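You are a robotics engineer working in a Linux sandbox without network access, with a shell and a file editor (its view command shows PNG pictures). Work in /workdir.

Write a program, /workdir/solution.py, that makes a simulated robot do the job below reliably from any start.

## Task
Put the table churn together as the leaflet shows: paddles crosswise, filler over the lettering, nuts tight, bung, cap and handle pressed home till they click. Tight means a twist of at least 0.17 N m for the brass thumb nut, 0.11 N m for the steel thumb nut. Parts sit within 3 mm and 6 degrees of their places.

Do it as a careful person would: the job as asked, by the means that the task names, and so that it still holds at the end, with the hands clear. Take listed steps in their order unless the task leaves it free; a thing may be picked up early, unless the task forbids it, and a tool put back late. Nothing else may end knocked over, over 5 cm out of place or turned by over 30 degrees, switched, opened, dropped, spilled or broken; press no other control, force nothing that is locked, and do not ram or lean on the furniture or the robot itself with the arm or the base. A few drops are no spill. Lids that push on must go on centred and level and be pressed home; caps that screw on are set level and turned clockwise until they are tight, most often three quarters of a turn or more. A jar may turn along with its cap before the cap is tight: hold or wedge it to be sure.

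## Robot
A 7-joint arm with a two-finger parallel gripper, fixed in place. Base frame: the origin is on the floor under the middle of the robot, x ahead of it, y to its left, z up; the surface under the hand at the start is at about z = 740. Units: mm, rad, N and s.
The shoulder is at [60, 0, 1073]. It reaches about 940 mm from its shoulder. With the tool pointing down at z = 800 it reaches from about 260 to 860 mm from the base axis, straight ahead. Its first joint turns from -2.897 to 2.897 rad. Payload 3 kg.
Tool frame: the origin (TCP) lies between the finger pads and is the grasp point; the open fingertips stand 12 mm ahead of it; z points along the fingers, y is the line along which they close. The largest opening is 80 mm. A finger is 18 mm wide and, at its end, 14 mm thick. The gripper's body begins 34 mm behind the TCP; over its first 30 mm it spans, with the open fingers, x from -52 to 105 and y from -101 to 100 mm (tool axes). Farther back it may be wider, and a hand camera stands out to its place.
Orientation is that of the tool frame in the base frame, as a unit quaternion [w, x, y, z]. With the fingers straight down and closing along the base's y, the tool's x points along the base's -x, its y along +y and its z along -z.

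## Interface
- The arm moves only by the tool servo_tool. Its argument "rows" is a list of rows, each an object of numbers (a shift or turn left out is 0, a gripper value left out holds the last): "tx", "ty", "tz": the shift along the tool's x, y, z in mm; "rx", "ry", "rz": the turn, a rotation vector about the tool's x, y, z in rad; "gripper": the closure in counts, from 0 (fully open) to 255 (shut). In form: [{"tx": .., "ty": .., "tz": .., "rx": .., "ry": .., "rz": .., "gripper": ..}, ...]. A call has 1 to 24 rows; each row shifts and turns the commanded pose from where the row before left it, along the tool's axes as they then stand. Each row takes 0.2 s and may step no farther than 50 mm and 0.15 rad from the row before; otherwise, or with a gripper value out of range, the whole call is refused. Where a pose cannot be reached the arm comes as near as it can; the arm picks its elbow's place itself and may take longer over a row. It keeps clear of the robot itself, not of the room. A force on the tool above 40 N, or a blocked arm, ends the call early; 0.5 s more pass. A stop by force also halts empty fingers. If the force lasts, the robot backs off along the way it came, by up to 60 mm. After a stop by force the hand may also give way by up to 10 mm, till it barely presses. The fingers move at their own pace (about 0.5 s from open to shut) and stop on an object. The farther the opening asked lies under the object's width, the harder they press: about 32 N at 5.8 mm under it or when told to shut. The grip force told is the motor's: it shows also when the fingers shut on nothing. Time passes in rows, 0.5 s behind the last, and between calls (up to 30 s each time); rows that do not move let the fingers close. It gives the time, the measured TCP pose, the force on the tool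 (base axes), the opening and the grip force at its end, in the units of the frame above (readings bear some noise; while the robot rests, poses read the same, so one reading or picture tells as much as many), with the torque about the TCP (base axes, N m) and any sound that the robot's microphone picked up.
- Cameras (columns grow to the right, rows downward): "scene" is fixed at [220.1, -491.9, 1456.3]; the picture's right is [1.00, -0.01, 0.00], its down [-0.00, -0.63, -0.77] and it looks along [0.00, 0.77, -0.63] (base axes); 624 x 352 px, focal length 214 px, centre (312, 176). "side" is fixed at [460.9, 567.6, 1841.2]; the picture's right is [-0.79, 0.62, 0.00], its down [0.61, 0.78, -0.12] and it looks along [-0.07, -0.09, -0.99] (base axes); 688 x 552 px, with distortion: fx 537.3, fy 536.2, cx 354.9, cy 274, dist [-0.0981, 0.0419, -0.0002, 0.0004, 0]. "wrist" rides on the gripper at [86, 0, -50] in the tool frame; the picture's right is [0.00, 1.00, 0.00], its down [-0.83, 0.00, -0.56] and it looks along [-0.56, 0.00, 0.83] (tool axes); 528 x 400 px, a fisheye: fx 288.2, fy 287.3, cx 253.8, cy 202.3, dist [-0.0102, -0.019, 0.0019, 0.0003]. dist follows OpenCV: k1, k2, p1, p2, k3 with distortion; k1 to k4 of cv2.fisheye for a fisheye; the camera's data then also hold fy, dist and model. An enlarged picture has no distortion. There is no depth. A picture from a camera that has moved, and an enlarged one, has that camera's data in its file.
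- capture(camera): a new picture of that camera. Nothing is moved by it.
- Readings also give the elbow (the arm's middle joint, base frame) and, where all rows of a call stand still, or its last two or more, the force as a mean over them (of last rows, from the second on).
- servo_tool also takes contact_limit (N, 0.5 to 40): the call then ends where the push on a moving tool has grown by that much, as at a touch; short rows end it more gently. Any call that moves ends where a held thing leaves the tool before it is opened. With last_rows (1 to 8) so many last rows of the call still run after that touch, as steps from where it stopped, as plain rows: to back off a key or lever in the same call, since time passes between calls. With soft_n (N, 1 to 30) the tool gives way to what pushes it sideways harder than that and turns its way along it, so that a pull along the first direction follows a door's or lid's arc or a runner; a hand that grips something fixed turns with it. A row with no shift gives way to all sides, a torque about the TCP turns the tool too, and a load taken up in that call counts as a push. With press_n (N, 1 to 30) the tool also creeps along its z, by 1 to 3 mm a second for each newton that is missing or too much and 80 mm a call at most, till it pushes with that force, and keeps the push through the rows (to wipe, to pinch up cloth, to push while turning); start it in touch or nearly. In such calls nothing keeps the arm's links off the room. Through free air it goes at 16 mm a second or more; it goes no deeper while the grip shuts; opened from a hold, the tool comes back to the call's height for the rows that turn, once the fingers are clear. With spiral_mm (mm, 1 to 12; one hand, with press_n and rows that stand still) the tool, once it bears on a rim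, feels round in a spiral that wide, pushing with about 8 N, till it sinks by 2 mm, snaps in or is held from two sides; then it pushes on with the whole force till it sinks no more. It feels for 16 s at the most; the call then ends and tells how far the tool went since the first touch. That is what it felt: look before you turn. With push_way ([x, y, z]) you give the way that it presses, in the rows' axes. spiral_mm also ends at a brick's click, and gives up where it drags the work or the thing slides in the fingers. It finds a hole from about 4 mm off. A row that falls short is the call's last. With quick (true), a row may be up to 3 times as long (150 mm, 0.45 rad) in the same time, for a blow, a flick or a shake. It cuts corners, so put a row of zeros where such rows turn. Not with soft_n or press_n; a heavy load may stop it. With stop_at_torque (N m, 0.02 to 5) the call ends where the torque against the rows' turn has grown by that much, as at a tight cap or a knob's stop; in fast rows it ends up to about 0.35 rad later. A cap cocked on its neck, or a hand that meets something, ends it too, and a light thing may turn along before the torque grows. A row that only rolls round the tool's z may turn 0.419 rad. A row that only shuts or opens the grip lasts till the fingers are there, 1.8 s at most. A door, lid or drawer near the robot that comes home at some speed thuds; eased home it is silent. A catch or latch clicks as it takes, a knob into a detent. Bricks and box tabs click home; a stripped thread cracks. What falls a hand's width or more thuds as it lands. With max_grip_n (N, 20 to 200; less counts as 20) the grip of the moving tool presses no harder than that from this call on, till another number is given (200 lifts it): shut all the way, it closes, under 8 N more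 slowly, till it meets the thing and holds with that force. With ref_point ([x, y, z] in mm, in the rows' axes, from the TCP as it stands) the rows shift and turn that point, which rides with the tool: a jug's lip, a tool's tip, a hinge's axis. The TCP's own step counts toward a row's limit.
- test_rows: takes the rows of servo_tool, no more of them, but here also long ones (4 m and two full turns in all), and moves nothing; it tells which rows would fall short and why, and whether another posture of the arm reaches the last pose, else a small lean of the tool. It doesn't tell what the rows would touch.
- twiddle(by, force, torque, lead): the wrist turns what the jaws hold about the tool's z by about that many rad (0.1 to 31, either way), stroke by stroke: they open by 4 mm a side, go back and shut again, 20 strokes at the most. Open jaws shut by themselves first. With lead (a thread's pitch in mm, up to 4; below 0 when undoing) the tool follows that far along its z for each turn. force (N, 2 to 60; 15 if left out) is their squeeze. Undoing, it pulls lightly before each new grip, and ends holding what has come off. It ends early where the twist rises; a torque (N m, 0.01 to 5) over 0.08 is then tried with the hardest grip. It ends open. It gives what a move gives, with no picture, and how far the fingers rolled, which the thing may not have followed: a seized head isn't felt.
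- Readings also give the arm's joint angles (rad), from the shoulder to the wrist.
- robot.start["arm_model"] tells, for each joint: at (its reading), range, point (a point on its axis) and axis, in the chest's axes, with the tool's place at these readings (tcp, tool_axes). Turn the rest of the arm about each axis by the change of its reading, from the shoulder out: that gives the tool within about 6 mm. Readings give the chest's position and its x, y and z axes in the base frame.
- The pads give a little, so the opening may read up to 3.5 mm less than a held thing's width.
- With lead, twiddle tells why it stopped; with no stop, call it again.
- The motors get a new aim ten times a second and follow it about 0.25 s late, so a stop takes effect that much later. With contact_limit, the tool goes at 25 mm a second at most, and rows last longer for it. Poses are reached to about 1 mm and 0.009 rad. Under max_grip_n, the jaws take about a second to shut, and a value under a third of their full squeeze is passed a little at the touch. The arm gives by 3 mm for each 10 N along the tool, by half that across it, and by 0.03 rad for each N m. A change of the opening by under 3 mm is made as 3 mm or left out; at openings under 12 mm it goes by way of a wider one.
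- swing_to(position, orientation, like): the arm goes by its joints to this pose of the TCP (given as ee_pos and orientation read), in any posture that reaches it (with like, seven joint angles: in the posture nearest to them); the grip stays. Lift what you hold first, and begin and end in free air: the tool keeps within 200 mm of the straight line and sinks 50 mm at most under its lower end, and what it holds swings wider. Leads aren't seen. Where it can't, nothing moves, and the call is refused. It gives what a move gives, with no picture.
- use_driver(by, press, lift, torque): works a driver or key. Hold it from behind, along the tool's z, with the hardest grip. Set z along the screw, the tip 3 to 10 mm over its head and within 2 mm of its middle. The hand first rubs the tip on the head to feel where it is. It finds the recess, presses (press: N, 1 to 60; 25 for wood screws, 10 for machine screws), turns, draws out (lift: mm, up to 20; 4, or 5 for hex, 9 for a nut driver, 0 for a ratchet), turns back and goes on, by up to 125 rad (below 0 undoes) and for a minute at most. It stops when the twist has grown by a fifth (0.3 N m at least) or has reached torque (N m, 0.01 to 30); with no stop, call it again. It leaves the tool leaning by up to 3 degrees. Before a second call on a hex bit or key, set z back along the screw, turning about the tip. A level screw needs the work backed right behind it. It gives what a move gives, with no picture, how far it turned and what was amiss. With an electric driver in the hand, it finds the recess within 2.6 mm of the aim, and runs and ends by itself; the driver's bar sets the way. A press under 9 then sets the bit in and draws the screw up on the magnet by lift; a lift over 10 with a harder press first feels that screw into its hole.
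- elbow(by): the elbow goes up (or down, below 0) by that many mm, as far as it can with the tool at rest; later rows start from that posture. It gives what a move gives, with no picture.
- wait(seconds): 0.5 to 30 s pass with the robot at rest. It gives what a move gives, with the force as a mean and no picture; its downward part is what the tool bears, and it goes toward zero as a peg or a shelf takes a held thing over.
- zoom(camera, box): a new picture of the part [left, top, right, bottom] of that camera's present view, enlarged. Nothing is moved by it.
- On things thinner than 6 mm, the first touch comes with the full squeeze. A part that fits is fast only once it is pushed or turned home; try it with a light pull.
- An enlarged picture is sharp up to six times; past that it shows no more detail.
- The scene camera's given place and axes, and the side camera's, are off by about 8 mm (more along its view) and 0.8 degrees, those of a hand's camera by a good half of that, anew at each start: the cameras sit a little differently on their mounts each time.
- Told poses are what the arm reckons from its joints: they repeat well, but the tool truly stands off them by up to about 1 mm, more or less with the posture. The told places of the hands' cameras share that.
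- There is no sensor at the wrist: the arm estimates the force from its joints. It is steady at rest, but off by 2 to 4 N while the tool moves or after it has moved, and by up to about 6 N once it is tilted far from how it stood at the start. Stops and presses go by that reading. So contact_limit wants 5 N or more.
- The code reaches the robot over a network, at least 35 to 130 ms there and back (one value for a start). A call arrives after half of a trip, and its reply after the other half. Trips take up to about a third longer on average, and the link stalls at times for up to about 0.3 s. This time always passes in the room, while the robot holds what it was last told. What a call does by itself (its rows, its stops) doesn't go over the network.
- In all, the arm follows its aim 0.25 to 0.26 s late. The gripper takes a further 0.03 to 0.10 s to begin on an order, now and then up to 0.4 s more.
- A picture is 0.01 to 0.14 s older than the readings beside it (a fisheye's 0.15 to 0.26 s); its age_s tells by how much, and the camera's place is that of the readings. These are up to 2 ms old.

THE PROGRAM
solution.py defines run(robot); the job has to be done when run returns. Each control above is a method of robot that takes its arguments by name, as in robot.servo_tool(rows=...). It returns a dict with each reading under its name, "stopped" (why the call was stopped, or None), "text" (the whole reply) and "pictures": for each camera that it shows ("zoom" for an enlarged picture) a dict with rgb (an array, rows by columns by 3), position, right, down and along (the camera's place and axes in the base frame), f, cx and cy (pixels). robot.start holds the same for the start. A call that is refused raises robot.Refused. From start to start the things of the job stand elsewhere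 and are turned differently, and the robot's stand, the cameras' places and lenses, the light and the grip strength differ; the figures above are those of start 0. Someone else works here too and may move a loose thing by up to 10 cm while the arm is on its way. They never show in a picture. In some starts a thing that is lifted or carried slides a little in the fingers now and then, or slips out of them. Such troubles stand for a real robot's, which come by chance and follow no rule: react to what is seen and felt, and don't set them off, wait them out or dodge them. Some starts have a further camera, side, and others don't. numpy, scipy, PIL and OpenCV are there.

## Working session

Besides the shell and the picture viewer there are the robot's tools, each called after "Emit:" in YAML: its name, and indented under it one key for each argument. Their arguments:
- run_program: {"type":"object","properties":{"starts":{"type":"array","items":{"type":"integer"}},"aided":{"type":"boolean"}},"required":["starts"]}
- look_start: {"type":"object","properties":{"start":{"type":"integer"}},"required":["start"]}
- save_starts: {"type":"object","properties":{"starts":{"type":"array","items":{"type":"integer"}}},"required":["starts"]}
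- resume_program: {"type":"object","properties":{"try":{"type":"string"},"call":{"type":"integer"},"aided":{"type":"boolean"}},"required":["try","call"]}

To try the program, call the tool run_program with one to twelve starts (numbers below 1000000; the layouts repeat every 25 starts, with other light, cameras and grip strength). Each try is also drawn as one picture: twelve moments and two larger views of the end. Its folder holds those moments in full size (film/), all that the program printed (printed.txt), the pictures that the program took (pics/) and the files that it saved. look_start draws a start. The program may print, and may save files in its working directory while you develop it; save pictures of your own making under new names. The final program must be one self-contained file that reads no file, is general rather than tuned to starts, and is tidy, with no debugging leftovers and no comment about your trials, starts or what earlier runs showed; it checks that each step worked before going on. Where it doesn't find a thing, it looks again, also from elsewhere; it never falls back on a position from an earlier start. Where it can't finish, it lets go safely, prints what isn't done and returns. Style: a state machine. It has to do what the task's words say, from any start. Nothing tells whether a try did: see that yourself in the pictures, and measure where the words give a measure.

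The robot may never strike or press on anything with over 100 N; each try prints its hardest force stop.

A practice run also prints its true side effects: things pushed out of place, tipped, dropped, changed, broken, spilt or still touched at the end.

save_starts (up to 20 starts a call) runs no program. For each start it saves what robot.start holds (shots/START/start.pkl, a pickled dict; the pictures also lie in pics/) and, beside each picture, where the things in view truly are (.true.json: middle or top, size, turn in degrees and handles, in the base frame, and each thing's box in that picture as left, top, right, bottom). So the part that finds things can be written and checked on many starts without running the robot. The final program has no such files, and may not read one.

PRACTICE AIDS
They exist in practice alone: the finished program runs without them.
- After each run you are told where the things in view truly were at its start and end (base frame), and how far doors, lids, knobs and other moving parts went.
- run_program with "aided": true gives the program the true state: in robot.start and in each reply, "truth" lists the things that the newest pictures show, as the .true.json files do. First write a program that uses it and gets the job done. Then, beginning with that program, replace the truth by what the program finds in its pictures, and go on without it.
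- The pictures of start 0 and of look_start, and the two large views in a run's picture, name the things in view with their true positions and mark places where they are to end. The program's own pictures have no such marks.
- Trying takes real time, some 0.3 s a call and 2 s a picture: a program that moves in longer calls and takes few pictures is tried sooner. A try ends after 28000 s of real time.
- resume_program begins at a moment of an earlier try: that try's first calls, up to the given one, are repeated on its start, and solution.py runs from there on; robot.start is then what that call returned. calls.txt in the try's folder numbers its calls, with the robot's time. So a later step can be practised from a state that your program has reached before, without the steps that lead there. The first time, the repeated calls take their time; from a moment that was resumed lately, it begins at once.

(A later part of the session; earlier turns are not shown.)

```bash
cd /workdir; sed -n 1,480p src/p6_job.py
```

```text
# ---------------------------------------------------------------- the job

class State(Enum):
    SURVEY = auto()
    STUDY_CROCK = auto()
    NEXT_STEP = auto()
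    FIND = auto()
    SHIFT_CHURN = auto()
    RESTAGE = auto()
    PICK = auto()
    MOUNT = auto()
    SECURE = auto()
    CHECK = auto()
    CENTRE_SPINDLE = auto()
    REWORK = auto()
    RECOVER = auto()
    FINISH = auto()
    END = auto()


PLAY = 9.0      # how much wider than a part the fingers open
HOVER = 45.0
ATTEMPTS = 10   # at one step
UPRIGHT = 0.25  # the tilt up to which a part counts as standing


def backed_off(tool, distance):
    return shifted(tool, -distance * tool[:3, 2])


@dataclass
class Grasp:
    tool: np.ndarray
    width: float
    cost: float


def awkwardness(tool):
    return (4 * abs(to_polar(tool)[3] - 0.4) + 0.4 * max(0, stretch(tool) - 670) + 30 * tilt_of(tool @ DOWN) ** 2
            + 25 * max(0, 0.25 - wrist_angles(tool)[0]))


def top_grips(kind, frame):
    """The tool poses that take a standing part from straight above."""
    return [frame @ turn(Z, a) @ pose((-kind.grip[0], 0, kind.grip[1])) @ DOWN for a in around(kind.grip_turns)]


def pinchings(kind, frame):
    """Grasps in reach with the fingers closing level on enough of the part, and the hand clear of the table."""
    upright = tilt_of(frame) < UPRIGHT
    for pinch in kind.pinches:
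        face = apply(frame, pinch.points())
        across = np.cross(Z, frame[:3, 2]) if pinch.axis is None else frame[:3, :3] @ pinch.axis
        if abs(across[2]) > 0.72:
            continue
        play, floor = (spaced(-pinch.play, pinch.play, 0.17), pinch.floor) if upright else ([0], 0)
        yaws = [np.arctan2(across[1], across[0]) + side * QUARTER + a for side in (-1, 1) for a in play]
        for yaw, lean in product(around(36) if np.linalg.norm(across) < 0.2 else yaws, spaced(-0.96, 0.96, 0.08)):
            centred = backed_off(pointing_down(face.mean(0), yaw, lean), 3)
            shoulder = TABLE + floor + TIPS * np.cos(lean) + 9 * abs(np.sin(lean))
            centred[2, 3] += max(0, 2.1 - height_over_table(centred, OPEN), floor and 3 + shoulder - centred[2, 3])
            if not in_reach(centred):
                continue
            cost = awkwardness(centred)
            for aside in [0] if upright else (0, -3, 3, -6, 6):
                tool = shifted(centred, aside * heading(yaw))
                x, _, z = apply(inverse(tool), face).T
                on_pads = face[(abs(x) < 8.5) & (abs(z - 3) < 8)]
                if len(on_pads) and (hold := np.linalg.norm(np.ptp(on_pads, axis=0))) > 4.5:
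                    yield Grasp(tool, pinch.width, cost + 5 * max(0, 10 - hold) + abs(aside))


def righted(kind, frame, closing):
    """The poses nearer to upright that a turn about the fingers' closing axis gives, with their costs."""
    def raised(way, short=0.0):
        angle = np.arctan2(np.cross(way, Z) @ closing, way[2])
        return pose(axes=rotation((angle - np.sign(angle) * min(short, abs(angle))) * closing)) @ frame, 200 * short

    axis = frame[:3, 2]
    if kind is SPINDLE:
        return []
    if abs(axis @ closing) > 0.7:
        return [raised(side * frame[:3, 0]) for side in (-1, 1) if abs(frame[2, 0]) < 0.7]
    if axis[2] < -0.6:
        return [raised(side * np.cross(closing, axis), short) for side in (-1, 1) for short in (0, 0.12, 0.24)]
    return [raised(axis, short) for short in ((0, 0.08, 0.16) if kind is HANDLE else (0, 0.1, 0.2, 0.3))]


def settled(kind, frame):
    """The pose that a part takes when it is let go on the table."""
    tilt, middle = tilt_of(frame), pose(apply(frame, kind.shape.middle))
    pitch = min([0, *[pitch for pitch, _ in kind.falls]], key=lambda pitch: abs(pitch - tilt))
    return on_table(kind, middle @ turn(unit(np.cross(Z, frame[:3, 2])), pitch - tilt) @ inverse(middle) @ frame)


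def room_between(points, cloud):
    return cKDTree(cloud).query(points)[0].min()


def within_reach(crock):
    """Whether the upright hand gets to all seats of a churn that stands in that pose."""
    ends = apply(crock, [(-STUD_X, 0, 0), (STUD_X, 0, 0), (0, -POST_Y, 0), (0, POST_Y, 0)])
    return all(370 < distance_out(end) < 786 for end in ends)


def carry(things, change):
    for thing in things:
        thing.frame = rigid(change @ thing.frame)


def box_round(point, half):
    return point + half * np.array([(a, b, c) for a in (-1, 1) for b in (-1, 1) for c in (-1, 1)])


def outline(shape, frame, margin):
    points = apply(frame, shape.cloud)
    return np.vstack([points + sign * margin * way for way in (X, Y) for sign in (-1, 1)])


class Job:
    def __init__(self, robot):
        self.arm = Arm(robot)
        self.things = []
        self.scenery = np.zeros((0, 3))
        self.table = self.white = self.pads = None
        self.index = 0          # of the step in hand
        self.part = None        # the thing that this step mounts
        self.held = None        # its pose in the tool frame while it is gripped
        self.grasp = self.landing = None
        self.attempts = self.moves = self.surveys = 0
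        self.calibrated = False

    def run(self, state=State.SURVEY):
        while state is not State.END:
            try:
                state = getattr(self, state.name.lower())()
            except Trouble as trouble:
                print(f'{self.step.name}: {trouble}')
                state = State.RECOVER

    # ------------------------------------------------------------ what is known

    @property
    def step(self):
        return STEPS[min(self.index, len(STEPS) - 1)]

    def first(self, kind):
        return next(t for t in self.things if t.kind is kind)

    def on_churn(self, kind):
        return next((t for t in self.things if t.mounted and t.kind is kind), None)

    def churn(self):
        return [t for t in self.things if t.mounted]

    def on_spindle(self):
        return [t for t in self.churn() if t.kind in (SPINDLE, PADDLE, COLLAR, PINION, CAP)]

    def threaded(self):
        """The spindle, if the step's part goes on it: it passes between the fingers and is no obstacle."""
        return [self.on_churn(SPINDLE)] if self.step.base is SPINDLE else []

    def resting(self, *without):
        return [t for t in self.things if t not in without and (self.held is None or t is not self.part)]

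    def cloud(self, *without):
        return np.vstack([self.scenery, *[t.cloud for t in self.resting(*without)]])

    def in_the_way(self, thing):
        """The other things near enough to hide some of this one."""
        return [(t.kind.shape, t.frame) for t in self.resting(thing) if np.linalg.norm(t.place - thing.place) < 250]

    # ------------------------------------------------------------ choosing poses

    def load(self):
        return None if self.held is None else apply(self.held, self.part.kind.shape.cloud)

    def go(self, goal):
        self.arm.travel(goal, self.cloud(), self.load())

    def ranked(self, tools, width, cloud, rise=HOVER, least=2.5):
        """The grasps that the hand can reach and leave backward without touching anything, best first."""
        grasps = []
        for tool in tools:
            if in_reach(tool) and clearance(tool, width + PLAY, cloud) >= least and in_reach(backed_off(tool, rise)):
                room = min(clearance(backed_off(tool, back), width + PLAY, cloud) for back in spaced(0, rise, 25))
                if room >= least:
                    grasps.append(Grasp(tool, width, awkwardness(tool) + 3 * max(0, 12 - room)))
        return sorted(grasps, key=lambda grasp: grasp.cost)

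    def seats(self):
        """The poses in which the step's part may sit on the churn."""
        step = self.step
        base = self.on_churn(step.base).frame
        seat = base @ pose(step.seat)
        if step.kind is PADDLE:
            first = self.on_churn(PADDLE)
            along = yaw_of(first.frame) + QUARTER if first else yaw_of(self.on_churn(CROCK).frame)
            seat = seat @ turn(Z, QUARTER * round((along - yaw_of(base)) / QUARTER))
        if step.kind is WHEEL:
            return [seat @ turn(Z, a - QUARTER) for a in (0.45, 0.6)]
        return [seat @ turn(Z, a) for a in around(step.kind.symmetry or 24)]

    def mounting_poses(self, held, least=0.5):
        step = self.step
        tools = [standing(seat[:3, 3] + step.proud * Z, yaw_of(seat)) @ inverse(held) for seat in self.seats()]
        return self.ranked(tools, step.kind.width, self.cloud(self.part, *self.threaded()), step.entry - step.seat[2] - step.proud + 10, least)

    def is_free(self, grasp, cloud):
        return bool(self.ranked([grasp.tool], grasp.width, cloud, 25))

    def direct_grasp(self, frame):
        """The best grasp of the part in that pose that also serves to mount it, if there is one."""
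        kind, cloud, grasps = self.part.kind, self.cloud(self.part, *self.threaded()), []
        if tilt_of(frame) < UPRIGHT:
            grasps = self.ranked(top_grips(kind, frame), kind.width, cloud)
        elif kind is SPINDLE:
            grasps = [g for g in pinchings(kind, frame) if g.tool[:3, 2] @ frame[:3, 2] < -0.6 and self.is_free(g, cloud)]
            grasps.sort(key=lambda grasp: grasp.cost + 100 * grasp.tool[:3, 2] @ frame[:3, 2])
        return next((grasp for grasp in grasps if self.mounting_poses(inverse(grasp.tool) @ frame, 1.5)), None)

    def free_spots(self):
        """Places in easy reach where the part may be set down, the roomiest first."""
        shape, ring = self.part.kind.shape, np.array([heading(a) for a in around(16)])
        size = np.linalg.norm(shape.cloud - shape.middle, axis=1).max()
        spots = np.array([place_at(a, r) for a in spaced(-1.3, 2.1, 0.05) for r in spaced(440, 760, 20)])
        spots = spots[~self.table.cover(spots[:, None] + max(65, 0.8 * size) * ring).any(1)]
        rooms = cKDTree(self.cloud(self.part)[:, :2]).query(spots[:, :2])[0] - size
        costs = [abs(distance_out(spot) - 590) + 0.3 * np.linalg.norm(spot - self.part.place) for spot in spots]
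        chosen = []
        for spot in spots[np.argsort(costs - 5 * np.minimum(rooms, 80) - 10 * np.minimum(rooms, 0))]:
            if len(chosen) < 10 and all(np.linalg.norm(spot - other) > 40 for other in chosen):
                chosen.append(spot)
        return chosen

    def landings(self, attitude, held, width, spots):
        """Poses on the table in which the hand can leave a part that it holds in that attitude."""
        kind, cloud = self.part.kind, self.cloud(self.part)
        centred = on_table(kind, shifted(attitude, -apply(attitude, kind.shape.middle)))
        for spot in spots:
            tools = [standing((*spot[:2], 3), a) @ centred @ inverse(held) for a in around(16)]
            tools = [tool for tool in tools if in_reach(tool, least=(0.1, 0.1))]
            ends = (shifted(end.tool @ held, -3 * Z) for end in self.ranked(tools, width, cloud, 25))
            yield from islice((end for end in ends if room_between(apply(end, kind.shape.cloud), cloud) > 10), 0, 8, 2)

    def set_downs(self, frame, spots, right_it):
        """Grasps of the part in that pose, each with a pose on the table to which it brings the part."""
        kind, options, attitudes = self.part.kind, [], {}
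        for grasp in pinchings(kind, frame):
            closing, held = tuple(grasp.tool[:3, 1].round(6)), inverse(frame) @ grasp.tool
            if closing not in attitudes:
                choices = righted(kind, frame, np.array(closing)) if right_it else [(frame, 0)]
                attitudes[closing] = [(on_table(kind, attitude), cost) for attitude, cost in choices]
            for attitude, cost in attitudes[closing]:
                tool = attitude @ held
                if tool[2, 2] < -0.5 and height_over_table(tool, OPEN) > -1:
                    options.append((cost + grasp.cost + 30 * tilt_of(tool @ DOWN) ** 2, grasp, attitude))
        options.sort(key=lambda option: option[0])
        cloud = np.vstack([self.cloud(self.part), apply(frame, kind.shape.cloud)])
        for _, grasp, attitude in islice((option for option in options if self.is_free(option[1], cloud)), 6):
            for end in islice(self.landings(attitude, inverse(grasp.tool) @ frame, grasp.width, spots), 12):
                yield grasp, end

    def plan_restaging(self):
        """A grasp and a new pose on the table, from which the part can be mounted or righted further."""
        spots = self.free_spots()
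        for right_it in [True] * int(tilt_of(self.part.frame) > UPRIGHT) + [False]:
            for grasp, end in islice(self.set_downs(self.part.frame, spots, right_it), 24):
                rest = settled(self.part.kind, end)
                if self.direct_grasp(rest) or tilt_of(rest) > 0.5 and next(self.set_downs(rest, spots[:3], True), None):
                    return grasp, end
        return None

    def lug_grasps(self):
        """The free grasps on the churn's two lugs, by which it can be slid over the table."""
        width, height = (26, LID_SEAT + TIPS + 1) if self.on_churn(LID) else (17.6, RIM + 2)
        crock = self.on_churn(CROCK).frame
        tools = [crock @ standing((side * (STUD_X + 1), 0, height), a) @ DOWN for side in (-1, 1) for a in (0, np.pi)]
        return self.ranked(tools, width, self.cloud())

    def plan_shift(self):
        """A grasp on a lug and the shortest slide that brings the churn into reach and makes room for the part."""
        churn, crock, grasps = self.churn(), self.on_churn(CROCK), self.lug_grasps()
        cloud, inward = self.cloud(*churn), bearing(crock.place) + np.pi
        for length, angle in product((20, 35, 47, 70, 100), sorted(wrapped(around(16)), key=abs)):
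            shift, body = length * heading(inward + angle), crock.cloud
            if (not within_reach(shifted(crock.frame, shift)) or self.table.cover(body + 1.3 * shift).mean() > 0.05
                    or min(room_between(body + share * shift, cloud) for share in (0.5, 1)) < 9):
                continue
            carry(churn, pose(shift))
            free = [g for g in grasps if self.ranked([shifted(g.tool, shift)], g.width, self.cloud())]
            helps = free and (self.direct_grasp(self.part.frame) or self.plan_restaging())
            carry(churn, pose(-shift))
            if helps:
                return free[0], shift
        raise Trouble('there is no way to take the part and mount it')

    def look_at(self, points, distance, yaw, slant, others=()):
        """A picture of the points from the free place nearest to that yaw and slant."""
        arm, cloud, centre = self.arm, self.cloud(), (points.min(0) + points.max(0)) / 2
        wishes = sorted(((abs(wrapped(a)) + 2 * abs(s - slant), yaw + a, s) for a in around(24) for s in (0.1, 0.35, 0.6, 0.9)))
        for _, *angles in wishes:
            tool = arm.viewpoint(centre, distance, *angles)
            eye = (tool @ arm.mount)[:3, 3]
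            if (in_reach(tool, EASY_STRETCH, (0.15, 0.5)) and clearance(tool, arm.opening, cloud, self.load()) > 20 and not any(
                    shape.hides(apply(inverse(frame), centre[None]), apply(inverse(frame), eye), 8)[0] for shape, frame in others)):
                self.go(tool)
                return arm.look(points, None if self.held is None else (self.part.kind.shape, self.held))
        raise Trouble('there is no place to look from')

    # ------------------------------------------------------------ taking stock

    def sweep(self, shift):
        """Wide pictures from straight above: a near ring all round, then a far ring over the table."""
        arm, views = self.arm, []

        def stand(distance, angle):
            return arm.viewpoint(place_at(angle, distance), 400, angle + QUARTER, 0.05)

        def ring(distance, angles):
            for angle in sorted(angles, reverse=bool(bearing(arm.tool[:3, 3]) > np.mean(angles))):
                self.go(stand(distance, angle))
                views.append(arm.look())

        arm.grip(OPEN)
        arm.unwind()
        ring(570, np.linspace(-0.9, 1.8, 6) + shift)
        self.white = table_white(views)
        table = TableMap(views, self.white)
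        ring(760, [a for a in spaced(-1.2, 2.0, 0.4) + shift if table.cover(box_round(place_at(a, 650), 60)).mean() < 0.6])
        return views

    def missing(self):
        kinds = [CROCK, HOLDER] + [step.kind for step in STEPS]
        for thing in self.things:
            kinds.remove(thing.kind)
        return kinds

    def identify(self, patches, kinds=None):
        """Looks closely at each patch and shares the kinds out among them: by default all that are missing but the spindle."""
        kinds = kinds or [kind for kind in self.missing() if kind is not SPINDLE]
        known = [(t.kind.shape, t.frame) for t in self.things]
        frames, scores = {}, np.zeros((len(patches), len(kinds)))
        for row, patch in enumerate(patches):
            area, centre = len(patch) * TableMap.CELL ** 2, patch.mean(0)
            fitting = [kind for kind in dict.fromkeys(kinds) if 0.55 * kind.area - 200 < area < 4 * kind.area + 1500 * self.surveys ** 2]
            if fitting:
                size = max(12 + np.abs(patch - centre).max(), 105 * (SPINDLE in kinds))
                points = box_round(centre + 0.4 * size * Z, np.array([1, 1, 0.5]) * size)
                view = self.look_at(points, 380, bearing(centre) + 0.8, 0.35, known)
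            for kind in fitting:
                frames[row, kind], scores[row, [k is kind for k in kinds]] = recognise(
                    view, kind, patch, self.white, known, self.surveys > 1)
        for row, column in zip(*linear_sum_assignment(scores ** 2, maximize=True)):
            if scores[row, column] > (0.5 if kinds[column] is SPINDLE else 0.36):
                self.things.append(Thing(kinds[column], frames[row, kinds[column]], kinds[column] is CROCK))
                self.table.explain(self.things[-1])

    def find_spindle(self):
        """Looks for the spindle in its holder, in its bearing and then on the table."""
        holder, crock = self.first(HOLDER), self.on_churn(CROCK)
        for spindle in (Thing(SPINDLE, shifted(holder.frame, HOLDER_FLOOR * Z)), Thing(SPINDLE, shifted(crock.frame, FOOT * Z), True)):
            self.things.append(spindle)
            if not self.calibrated:
                return
            points, yaw = outline(SPINDLE.shape, spindle.frame, 35), bearing(spindle.place) + 0.8 * self.attempts
            if self.measure_spindle(spindle, [self.look_at(points, 270, yaw + a, 0.35) for a in (0, 1.0)]):
                self.part = spindle
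                return
            self.things.remove(spindle)
        self.identify(self.table.patches() + self.table.patches(at_edges=True), [SPINDLE])

    def follow_churn(self):
        """Measures the churn in a picture from above and gives that; if it has been moved, it is first sought from farther up."""
        def seen(half, distance, reach, swing):
            top, yaw = self.on_churn(CROCK).place + RIM * Z, yaw_of(self.arm.tool @ DOWN) + 0.8 * self.attempts
            view = self.look_at(box_round(top, np.array([half, half, 12])), distance, yaw, 0.1)
            return self.measure_churn([view], reach, swing) and view

        view = seen(90, 250, 12, 0.2) or seen(200, 400, 130, QUARTER) and seen(90, 250, 12, 0.2)
        if not view:
            raise Trouble('the churn is not found')
        return view

    # ------------------------------------------------------------ measuring

    def measure_loose(self, thing, views, reach=7.0):
        """Fits a thing that lies near where it was last seen."""
        kind, others = thing.kind, self.in_the_way(thing)
        if kind is SPINDLE and tilt_of(thing.frame) < 0.5:
            return self.measure_spindle(thing, views)
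        spread, middle = freedom(kind, thing.frame), standing(apply(thing.frame, kind.shape.middle), 0)
        starts = [middle @ turn(Z, a) @ inverse(middle) @ thing.frame for a in (spaced(-0.28, 0.28, 0.04) if spread[5] > FIXED else [0])]
        frame, agreed = locate_part(views, kind, starts, reach, spread, others)
        if agreed >= SURE:
            thing.frame = frame
        return agreed >= SURE

    def measure_spindle(self, spindle, views):
        """Fits the spindle, which leans and turns about its foot in holder or bearing."""
        stand, floor = (self.on_churn(CROCK), FOOT) if spindle.mounted else (self.first(HOLDER), HOLDER_FLOOR)
        if not spindle.mounted and not self.measure_loose(stand, views):
            return False
        upright = standing((*stand.place[:2], TABLE + floor), yaw_of(spindle.frame))
        foot = pose(apply(upright, 12 * Z))
        shape, others = SPINDLE.shape, self.in_the_way(spindle)
        frame, agreed = upright, 0.0
        for play in (0.025,) if self.on_churn(LID) else (0.06, 0.14):
            if agreed < SURE + 0.08:
                leans = spaced(-1.2 * play, 1.2 * play, max(0.012, play / 8))
                starts = [foot @ pose(axes=rotation((a, b, 0))) @ inverse(foot) @ spun(upright, c)
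                          for a in leans for b in leans for c in SPINDLE.turns(24)]
                found = locate(views, shape, starts, 1.0, (0.5, 0.5, 0.5, play, play, 1.0), others, count=5, pivot=foot)
                frame, agreed = max((frame, agreed), found, key=lambda item: item[1])
        if agreed >= SURE:
            frame = frame @ turn(Z, -QUARTER * round(yaw_of(inverse(spindle.frame) @ frame) / QUARTER))
            carry(self.on_spindle() if spindle.mounted else [spindle], frame @ inverse(spindle.frame))
        return agreed >= SURE

    def measure_wheel(self, views):
        """Fits the wheel, which turns on its post."""
        wheel = self.on_churn(WHEEL)
        starts = [spun(wheel.frame, a) for a in around(60)]
        frame, agreed = locate_part(views, WHEEL, starts, 1.0, (0.6, 0.6, 0.6, 0.01, 0.01, 1.0), self.in_the_way(wheel))
        if agreed >= SURE:
            wheel.frame = frame
        return agreed >= SURE

    def measure_lean(self, view):
        """Fits the cap in a picture from above, and gives its way back to the lid's middle."""
        cap, middle = self.on_churn(CAP), self.on_churn(LID).place[:2]
        start = pose((*middle, cap.place[2]))
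        frame, agreed = locate([view], CAP.shape, [start], 9, (FREE, FREE, 0.5, 0.001, 0.001, FIXED), self.in_the_way(cap))
        cap.frame = pose((*frame[:2, 3], cap.place[2])) if agreed >= SURE else start
        return start[:3, 3] - cap.place

    def measure_held(self):
        """Fits the part between the fingers."""
        kind, tool = self.part.kind, self.arm.tool
        view = self.arm.look(outline(kind.shape, tool @ self.held, 5))
        tool = view.tool
        prior = tool @ self.held
        starts = [tool @ turn(Y, a) @ self.held for a in (0, -0.06, 0.06, -0.14, 0.14)]
        spin = 0.1 if kind.symmetry else FIXED
        frame, agreed = locate([view], kind.shape, starts, 5.0, (0.6, 0.6, 1.0, 0.015, 0.05, spin), (),
                               (tool[:3, 1], tool[:3, 2]), pivot=tool, prior=prior)
        if agreed >= SURE:
            self.held = inverse(tool) @ frame
        return agreed >= SURE

    def measure_churn(self, views, reach=6.0, swing=0.08):
        """Fits the churn by its lid or crock and moves all that is mounted along with it."""
        body = self.on_churn(LID) or self.on_churn(CROCK)
        place = (*body.place[:2], TABLE + LID_SEAT * (body.kind is LID))
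        starts = [standing(place, yaw_of(body.frame) + a) for a in spaced(-swing, swing, 0.04)]
        frame, agreed = locate(views, body.kind.shape, starts, reach, (FREE, FREE, 0.5, 0.001, 0.001, 1.0), self.in_the_way(body))
        if agreed >= SURE:
            carry(self.churn(), frame @ inverse(body.frame))
        return agreed >= SURE

    # ------------------------------------------------------------ states

    def survey(self):
        """Maps the table and finds each thing that is not known or no longer where it was."""
        views = self.sweep(0.13 * (self.surveys % 3))
        self.surveys += 1
        if not self.calibrated:
            self.pads = pad_view(views)
            calibrate_on_pads(self.pads)
        self.table = TableMap(views, self.white)
        if self.on_churn(CROCK):
            self.follow_churn()
        gone = [t for t in self.things if not t.mounted and self.table.cover(t.cloud).mean() < 0.6]
        self.things = [t for t in self.things if t not in gone]
        for thing in self.things:
            self.table.explain(thing)
        self.identify([patch for patch in self.table.patches()[::-1] if len(patch) > 1000])
        self.identify(self.table.patches() + [footprint(t) for t in gone if not self.table.cover(t.cloud).any()])
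        self.identify(self.table.patches(at_edges=True)[::-1])
        self.scenery = self.table.scenery()
```

```bash
cd /workdir; sed -n 481,948p src/p6_job.py
```

```text
        if self.missing() == [SPINDLE]:
            self.find_spindle()
        if self.missing():
            raise Trouble(f'not found: {", ".join(kind.name for kind in self.missing())}')
        if not self.calibrated:
            return State.STUDY_CROCK
        return State.SECURE if self.part in self.churn() else State.FIND

    def study_crock(self):
        """Calibrates the camera on the fingers and the crock, and finds the side with the lettering."""
        arm, crock = self.arm, self.on_churn(CROCK)
        near = yaw_of(crock.frame) + QUARTER
        near += np.pi * (abs(wrapped(near - bearing(crock.place))) > QUARTER)
        points = outline(CROCK.shape, crock.frame, 8)
        views = [self.look_at(points, 255, near + a, slant) for a, slant in ((0, 0.9), (1.9, 0.6), (-1.9, 0.1))]
        starts = [spun(crock.frame, a) for a in np.linspace(-0.1, 0.1, 5)]
        frame, _ = locate(views[-1:], CROCK.shape, starts, 14, others=self.in_the_way(crock))
        crock.frame, agreed = calibrate(views, self.pads, CROCK.shape, frame)
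        if agreed < SURE:
            raise Trouble('the crock is not where it was seen')
        sides = [crock.frame, spun(crock.frame, np.pi)]
        blue = [max([share for view in views if (share := lettering(view, side, self.in_the_way(crock))) is not None],
                    default=None) for side in sides]
        if blue == [None, None]:
            raise Trouble("the crock's sides are not seen")
        crock.frame = sides[np.argmax([0.03 if share is None else share for share in blue])]
        self.calibrated = True
        return State.NEXT_STEP

    def next_step(self):
        if self.index == len(STEPS):
            return State.FINISH
        self.attempts, self.moves, self.part = 0, 0, None
        return State.FIND

    def find(self):
        """Chooses the part, and how to take it: at once, after setting it down anew or after sliding the churn."""
        self.part = min((t for t in self.things if t.kind is self.step.kind and not t.mounted), key=lambda t: distance_out(t.place))
        self.moves += 1
        if self.moves > 16:
            print(f'{self.step.name}: the part does not come to stand well')
            return State.FINISH
        if not within_reach(self.on_churn(CROCK).frame):
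            return State.SHIFT_CHURN
        self.grasp = self.direct_grasp(self.part.frame)
        if self.grasp:
            return State.PICK
        self.grasp, self.landing = self.plan_restaging() or (None, None)
        return State.RESTAGE if self.grasp else State.SHIFT_CHURN

    def close_on(self, grasp):
        """Moves in along the fingers and shuts them."""
        arm = self.arm
        arm.move(backed_off(grasp.tool, 25), rest=1)
        arm.move(grasp.tool, speed=8)
        reached = arm.tool
        arm.grip(0)
        if not -4 < arm.opening - grasp.width < 1.5:
            raise Trouble(f'the fingers closed to {arm.opening} mm')
        return reached

    def shift_churn(self):
        """Slides the churn by a lug."""
        arm = self.arm
        self.follow_churn()
        self.grasp, shift = self.plan_shift()
        arm.grip(self.grasp.width + PLAY)
        self.go(backed_off(self.grasp.tool, HOVER))
        self.close_on(self.grasp)
        arm.move(shifted(arm.tool, shift), speed=4)
        carry(self.churn(), pose(shift))
        arm.grip(self.grasp.width + PLAY)
        arm.move(backed_off(arm.tool, HOVER), speed=10, rest=0)
        self.follow_churn()
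        return State.FIND

    def take(self):
        """Measures the part, a lying one from above too, and grips and lifts it, unless it lies the other way round."""
        part, arm, grasp, before = self.part, self.arm, self.grasp, self.part.frame
        points = outline(part.kind.shape, before, 35 if part.kind is SPINDLE else 10)
        arm.grip(grasp.width + PLAY)
        views = [self.look_at(points, 300, yaw_of(grasp.tool @ DOWN), 0.1, self.in_the_way(part))] if tilt_of(before) > 0.5 else []
        self.go(shifted(backed_off(grasp.tool, 25), (HOVER - 25) * Z))
        if not self.measure_loose(part, [*views, arm.look(points)]):
            raise Trouble('the part is not where it was seen')
        if gap(before, part.frame)[1] > 1:
            return False
        tool = part.frame @ inverse(before) @ grasp.tool
        if part.kind is not SPINDLE or tilt_of(before) > 0.5:
            tool = spun(pose((*tool[:2, 3], grasp.tool[2, 3]), grasp.tool[:3, :3]), yaw_of(part.frame @ inverse(before)))
        self.held = inverse(self.close_on(Grasp(tool, grasp.width, 0))) @ part.frame
        self.lift()
        return True

    def at_churn(self):
        """Whether the held part is on the churn or just over it."""
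        offset = (self.arm.tool @ self.held)[:3, 3] - self.on_churn(CROCK).place
        return np.hypot(*offset[:2]) < 95 and offset[2] < FOOT + SPINDLE_LENGTH

    def churn_stands(self):
        """Whether one picture from where the hand is shows the churn standing on the table."""
        points = box_round(self.on_churn(CROCK).place + RIM * Z, np.array([70, 70, 20]))
        return self.measure_churn([self.arm.look(points, (self.part.kind.shape, self.held))])

    def lift(self):
        """Lifts the held part a little; one that sticks or brings the churn along is left where it was."""
        arm, part, start, at_churn = self.arm, self.part, self.arm.tool, self.at_churn()
        way = (start @ self.held)[:3, 2] if tilt_of(start @ self.held) < UPRIGHT else Z
        watched = at_churn and self.churn_stands()
        if arm.feel(shifted(start, 30 * way), 12, 3) or watched and not self.churn_stands():
            arm.feel(start, 28, 1.5)
            self.let_go()
            if at_churn:
                self.note_mounted(part.frame)
            raise Trouble('the part is stuck')

    def put_down(self, end):
        """Sets the held part on the table in that pose and backs off."""
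        arm, part = self.arm, self.part
        self.go(shifted(end @ inverse(self.held), 30 * Z))
        if self.measure_held() and part.kind.symmetry == 0:
            end = end @ turn(Z, yaw_of(inverse(end) @ arm.tool @ self.held))
        tool = end @ inverse(self.held)
        arm.move(shifted(tool, max(8, 5 - height_over_table(tool, arm.opening)) * Z), speed=10)
        arm.feel(shifted(tool, -6 * Z), 5)
        arm.move(shifted(arm.tool, 1.2 * Z), rest=2)
        self.let_go()
        part.frame = settled(part.kind, part.frame)
        arm.move(backed_off(arm.tool, 25), speed=8, rest=0)
        arm.move(shifted(arm.tool, 30 * Z), rest=0)

    def put_back(self):
        """Sets the held part down as it was taken up, on a free spot."""
        end = next(self.landings(self.part.frame, self.held, self.grasp.width, self.free_spots()[self.attempts % 4:]), None)
        if end is None:
            raise Trouble('there is no room to set the part down')
        self.put_down(end)

    def lower_here(self):
        """Lets go of the held part where it first touches on its way straight down."""
        self.arm.feel(shifted(self.arm.tool, -height_over_table(self.arm.tool, OPEN) * Z), 5, 2)
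        self.let_go()

    def restage(self):
        """Sets the part down again, nearer to upright or in easier reach."""
        if self.take():
            self.put_down(self.landing)
        return State.FIND

    def pick(self):
        return State.MOUNT if self.take() else State.FIND

    def sight(self, tool):
        """Measures the held part and its seat from both sides of the pose from which it will go on."""
        step, arm, views = self.step, self.arm, []
        base = self.on_churn(step.base)
        peg = apply(base.frame, (*step.seat[:2], step.entry))
        body = self.on_churn(LID) or self.on_churn(CROCK)
        height = peg[2] + 18 - (tool @ self.held)[2, 3]
        if step.kind is SPINDLE:
            height += 95
        back, aside = (75, 50) if step.kind is LID else (0, 30)
        stands = [shifted(tool, height * Z + tool[:3, :3] @ (-back, side * aside, 0)) for side in (-1, 1)]
        stands.sort(key=lambda stand: gap(stand, arm.tool)[0])
        for stand in stands:
            while clearance(stand, arm.opening, self.cloud(), self.load()) < 13:
                stand = shifted(stand, 5 * Z)
            self.go(drawn_in(stand, FULL_STRETCH))
            if views and not self.measure_held():
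                raise Trouble('the part is not seen between the fingers')
            top = apply(body.frame, (0, 0, RIM if body.kind is CROCK else BAR_TOP))
            views.append(arm.look(np.vstack([box_round(peg, 22), box_round(top, (50, 50, 5))]), (step.kind.shape, self.held)))
        if not self.measure_churn(views):
            raise Trouble('the churn is not where it was seen')
        if step.base is SPINDLE and not self.measure_spindle(base, views):
            raise Trouble('the spindle is not seen')
        if step.kind is LID:
            self.measure_spindle(self.on_churn(SPINDLE), views)
        if step.base is WHEEL and not self.measure_wheel(views):
            raise Trouble('the wheel is not seen')
        return views

    def way_in(self, views):
        """The part's poses from just over its peg or hole to where the fingers leave it."""
        step, now, spindle = self.step, self.arm.tool @ self.held, self.on_churn(SPINDLE)
        seat = min(self.seats(), key=lambda frame: gap(frame, now)[1])
        seat = standing(seat[:3, 3], yaw_of(seat if step.kind.symmetry else now))
        rise = (step.entry - step.seat[2]) * Z
        if step.kind is BRASS_NUT:
            lid = [(LID.shape, self.on_churn(LID).frame)]
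            seat = shifted(fit(views, STUD, shifted(seat, rise), (0.6, 0.6, FIXED, FIXED, FIXED, FIXED), lid)[0], -rise)
        first, last = shifted(seat, rise + 3 * Z), shifted(seat, step.proud * Z)
        if step.base is SPINDLE or step.kind is LID:
            first[:2, 3] = apply(spindle.frame, SPINDLE_LENGTH * Z)[:2]
            last[:2, 3] = (self.on_churn(LID) or self.on_churn(CROCK)).place[:2]
        if spindle is None or self.on_churn(LID):
            return [first, last]
        return [first, shifted(first, -13 * Z), pose((*last[:2, 3], first[2, 3] - 13), last[:3, :3]), last]

    def insert(self, last):
        """Feels down to that pose; where the hand bears too high, it pushes harder and then feels round for the hole."""
        arm, slides, firmly = self.arm, self.step.finish is Finish.SLIDE, False
        for _ in range(10 if self.step.kind is WHEEL else 6):
            arm.feel(shifted(last, (0 if slides else -7) * Z), 13 if firmly else 7)
            proud = arm.tool[2, 3] - last[2, 3]
            if proud < -4 and not arm.clicks:
                raise Trouble('the part does not bear on its seat')
            if proud < 3:
                return
            if self.step.kind is WHEEL and proud < 10:
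                last, firmly = spun(last, 0.035), False
                arm.move(spun(shifted(arm.tool, 4 * Z), 0.035), speed=3)
                continue
            if firmly:
                arm.call('servo_tool', rows=[{}] * 3, press_n=8.0, spiral_mm=4.0, push_way=(-arm.tool[2, :3]).tolist())
                if arm.tool[2, 3] - last[2, 3] < 3:
                    return
                last = pose((*arm.tool[:2, 3], last[2, 3]), last[:3, :3])
            firmly = not firmly
        raise Trouble('the part does not go on')

    def mount(self):
        """Puts the part on its peg or into its hole; a leaning spindle is caught by its tip and drawn upright first."""
        step, arm = self.step, self.arm
        tools = self.mounting_poses(self.held)
        if not tools:
            raise Trouble('the seat is out of reach')
        way = self.way_in(self.sight(tools[0].tool))
        first, *between, last = (frame @ inverse(self.held) for frame in way)
        arm.move(shifted(first, max(arm.tool[2, 3] - first[2, 3], 10) * Z), rest=1)
        arm.move(shifted(first, 6 * Z), speed=12)
        arm.move(first, speed=4)
        if any(arm.feel(tool) for tool in between):
            raise Trouble("the part misses the spindle's tip")
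        arm.clicks = 0
        self.insert(last)
        if step.finish is Finish.PRESS:
            arm.push()
        if step.kind is CAP:
            arm.move(pose((*last[:2, 3], arm.tool[2, 3]), last[:3, :3]), speed=2)
        self.let_go()
        self.note_mounted(way[-1])
        arm.rise(step.entry - step.seat[2] - step.proud + 25)
        return State.SECURE

    def note_mounted(self, frame):
        """Takes the part to be on the seat nearest to that pose; the lid stands the spindle upright."""
        part, spindle = self.part, self.on_churn(SPINDLE)
        if part.kind is LID:
            carry(self.on_spindle(), standing((*frame[:2, 3], spindle.place[2]), yaw_of(spindle.frame)) @ inverse(spindle.frame))
        part.frame = min(self.seats(), key=lambda seat: gap(seat, frame)[1])
        part.mounted, part.slack = True, self.step.proud - 1.2

    def let_go(self):
        self.part.frame = self.arm.tool @ self.held
        self.held = None
        self.arm.grip(self.grasp.width + PLAY)

    def stroke(self, nut):
        """The tool poses along the longest clockwise turn that the open fingers can make round the nut."""
        height = max(nut.place[2] + 4.5, self.on_churn(LID).place[2] + BAR_TOP + 4) + TIPS
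        cloud, runs = self.cloud(nut), [[]]
        for twist in np.arange(3.3, -1.8, -0.1):
            tool = pointing_down((*nut.place[:2], height), bearing(nut.place) + twist)
            free = in_reach(tool) and clearance(tool, nut.kind.width + 14, cloud) > 3
            runs.append(runs[-1][-20:] + [tool] if free else [])
        best = max(runs, key=lambda run: 30 * len(run) - sum(awkwardness(tool) for tool in run) / 10)
        if len(best) < 4:
            raise Trouble('there is no room to turn the nut')
        return best

    def reach_round(self, nut):
        """Brings the open fingers round the nut where it is now; gives the pose at which a stroke starts, and its angle."""
        self.follow_churn()
        arm, tools = self.arm, self.stroke(nut)
        start, inward = tools[0], self.on_churn(LID).place - nut.place
        entry = max(tools, key=lambda tool: abs(tool[:3, 1] @ inward)) if nut.kind is BRASS_NUT else start
        arm.grip(nut.kind.width + NUT_PLAY)
        self.go(shifted(entry, 30 * Z))
        arm.move(entry, speed=8)
        if nut.kind is BRASS_NUT:
            if not arm.feel(shifted(entry, -8 * Z), 5, 0.6):
                raise Trouble("the lid's bar is not felt")
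            start = shifted(start, (arm.tool[2, 3] + 0.9 - start[2, 3]) * Z)
            arm.move(pose(start[:3, 3], entry[:3, :3]))
        return start, 0.1 * (len(tools) - 1)

    def screw(self, nut, torque):
        """Spins the nut down till it nearly bears and, given a torque, turns it tighter than that."""
        arm, (start, sweep) = self.arm, self.reach_round(nut)
        while nut.slack > sweep / (4 * np.pi):
            nut.slack -= sweep / (2 * np.pi)
            arm.spin(start, sweep, nut.kind.width)
        arm.grip(nut.kind.width + NUT_PLAY)
        if torque:
            self.tighten(nut, start, sweep, torque)
        arm.rise(30)

    def tighten(self, nut, start, sweep, torque):
        """Strokes till the twist passes the torque, then one harder; a hand that is drawn aside is set anew."""
        for _ in range(round(2 * np.pi * 4 / sweep)):
            tight = self.twist(nut, start, sweep, 1.15 * torque)
            if gap(self.arm.tool, start)[0] > 4:
                self.arm.rise(30)
                start, sweep = self.reach_round(nut)
            if tight:
                self.twist(nut, start, sweep, 1.45 * torque)
                return
        raise Trouble('the nut does not get tight')

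    def twist(self, nut, start, sweep, torque):
        """One stroke on a nut that may get tight; tells whether the twist rose to the torque."""
        self.arm.follow(straight(self.arm.tool, start))
        stopped = self.arm.call('twiddle', by=sweep, force=25.0, torque=torque, lead=0.05)['stopped']
        if stopped and 'torque asked' not in stopped:
            raise Trouble(f'the nut was not turned: {stopped}')
        if self.arm.opening < nut.kind.width:
            raise Trouble('the nut is not between the fingers')
        return bool(stopped)

    def press(self, part):
        """Pushes on the top of a part that has not clicked in the grip, with the shut fingertips."""
        arm, top = self.arm, apply(part.frame, part.kind.shape.high[2] * Z) + TIPS * Z
        tools = self.ranked([pointing_down(top, a) for a in around(24)], -PLAY, self.cloud(part))
        if not tools:
            raise Trouble('there is no room to press the part')
        tool = min(tools, key=lambda grasp: grasp.cost + 5 * gap(grasp.tool, arm.tool)[1]).tool
        self.go(shifted(tool, 30 * Z))
        arm.grip(0)
        arm.move(shifted(tool, (self.step.entry - self.step.seat[2] + 3) * Z), speed=8)
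        arm.feel(shifted(tool, -5 * Z), 5)
        arm.push()
        arm.move(shifted(tool, 30 * Z), speed=6, rest=0)
        if not arm.clicks:
            raise Trouble('the part has not clicked')

    def fellows(self):
        """The step's part, then the mounted one of the same kind if there is one."""
        return [self.part] + [t for t in self.churn() if t.kind is self.part.kind and t is not self.part]

    def secure(self):
        step = self.step
        if step.finish is Finish.PRESS and not self.arm.clicks:
            self.follow_churn()
            self.press(self.part)
        if step.finish in (Finish.RUN_DOWN, Finish.TIGHTEN):
            for nut in self.fellows():
                self.screw(nut, step.torque)
        return State.CHECK

    def inspect(self, thing, yaw):
        """The pose in which a mounted thing is seen from two sides near its place, or None."""
        kind, spindle, covered = thing.kind, self.on_churn(SPINDLE), self.on_churn(LID)
        points = outline(kind.shape, thing.frame, 14)
        if not covered:
            points = np.vstack([points, outline(SPINDLE.shape, spindle.frame, 14)])
        distance = 150 + 0.8 * np.ptp(points, axis=0).max()
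        views = [self.look_at(points, distance, yaw + a, 0.6 if covered else 0.35) for a in (0, 1.0)]
        if not covered and not self.measure_spindle(spindle, views):
            return None
        if kind is SPINDLE:
            return thing.frame
        starts = [thing.frame @ standing(h * Z, a) for h in (0, 2, 4, 7, -2) for a in (spaced(-0.3, 0.3, 0.06) if kind.symmetry else [0])]
        frame, agreed = locate(views, kind.shape, starts, 3, (2, 2, 3, 0.03, 0.03, 0.3 if kind.symmetry else FIXED), self.in_the_way(thing))
        return frame if agreed >= SURE else None

    def examine(self, thing):
        """Where the thing is seen near its place, if at all, and whether it sits there; in doubt it looks from other sides."""
        yaw, seen = yaw_of(self.arm.tool @ DOWN) + 0.8 * self.attempts, None
        allowed = 6 if self.step.finish is Finish.PRESS and self.arm.clicks else 3
        for side in (0, 2.1, -2.1):
            if (frame := self.inspect(thing, yaw + side)) is not None:
                seen, error = frame, inverse(thing.frame) @ frame
                turned = abs(yaw_of(error)) if thing.kind in (PADDLE, LID) else 0
                if np.linalg.norm(error[:3, 3]) < allowed and max(tilt_of(error), turned) < 0.1:
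                    return seen, True
        return seen, False

    def check(self):
        """Goes on only if the spindle is seen upright, and the part, with its fellow if it has one, at its place."""
        view = self.follow_churn()
        if self.on_churn(CAP) and np.linalg.norm(self.measure_lean(view)) > 2.8:
            return State.CENTRE_SPINDLE
        for thing in self.fellows():
            seen, seated = self.examine(thing)
            if not seated:
                raise Trouble(f'the {thing.kind.name} is not seen at its place')
            if thing.kind is WHEEL:
                thing.frame = seen
        self.index += 1
        return State.NEXT_STEP

    def centre_spindle(self):
        """Draws a spindle that has been pushed aside upright by its cap, turning it by half a tooth to mesh the gears."""
        arm, cap = self.arm, self.on_churn(CAP)
        self.attempts += 1
        grasps = self.ranked(top_grips(CAP, cap.frame), CAP.width, self.cloud(cap, self.on_churn(SPINDLE)))
        if not grasps or self.attempts > ATTEMPTS:
            raise Trouble('the spindle leans')
        arm.grip(CAP.width + PLAY)
        self.go(backed_off(grasps[0].tool, HOVER))
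        self.close_on(grasps[0])
        arm.move(spun(pose((*self.on_churn(LID).place[:2], arm.tool[2, 3]), arm.tool[:3, :3]), np.pi / 12), speed=1)
        arm.grip(CAP.width + PLAY)
        arm.rise(HOVER)
        return State.CHECK

    def rework(self):
        """For a part left on the churn: secures it again, takes it off again, or looks for it on the table."""
        part, finish = self.part, self.step.finish
        self.follow_churn()
        seen, seated = self.examine(part)
        if seen is None:
            self.things.remove(part)
            return State.SURVEY
        if seated or finish in (Finish.RUN_DOWN, Finish.TIGHTEN) or finish is Finish.PRESS and self.attempts % 3:
            return State.SECURE
        part.frame, part.mounted = seen, False
        return State.FIND

    def get_clear(self):
        """Lifts the hand, with the part if the fingers still hold it, and else with them open."""
        arm = self.arm
        arm.call('wait', seconds=1.5)
        if self.held is None or abs(arm.opening - self.grasp.width) > 5:
            self.held = None
            arm.grip(max(arm.opening, self.grasp.width + PLAY if self.grasp else 0))
        elif self.at_churn():
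            self.lift()
        arm.move(drawn_in(shifted(arm.tool, np.clip(TABLE + 260 - arm.tool[2, 3], 0, 100) * Z), FULL_STRETCH), speed=10, rest=0)

    def recover(self):
        """Gets the hand clear and empty, then tries again with the part where it is, or looks for it anew."""
        self.attempts += 1
        if self.attempts > ATTEMPTS:
            return State.FINISH
        self.get_clear()
        part = self.part
        if self.held is not None:
            if part.kind is not SPINDLE:
                self.put_back()
            self.follow_churn()
            return State.FIND if self.held is None else State.MOUNT
        if part and part.mounted and part not in self.things and part.kind in self.missing():
            self.things.append(part)
        if part in self.things and part.mounted:
            return State.REWORK
        if part in self.things:
            self.things.remove(part)
        return State.SURVEY

    def finish(self):
        """Leaves the hand empty and clear of everything, and tells what is not done."""
        for action in (self.put_back, self.lower_here):
            with suppress(Trouble):
                self.get_clear()
            with suppress(Trouble):
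                if self.held is not None:
                    action()
        with suppress(Trouble):
            self.get_clear()
        undone = [step.name for step in STEPS[self.index:]]
        print(f'Not done: {", ".join(undone)}.' if undone else 'The churn is put together.')
        return State.END


def run(robot):
    Job(robot).run()
```

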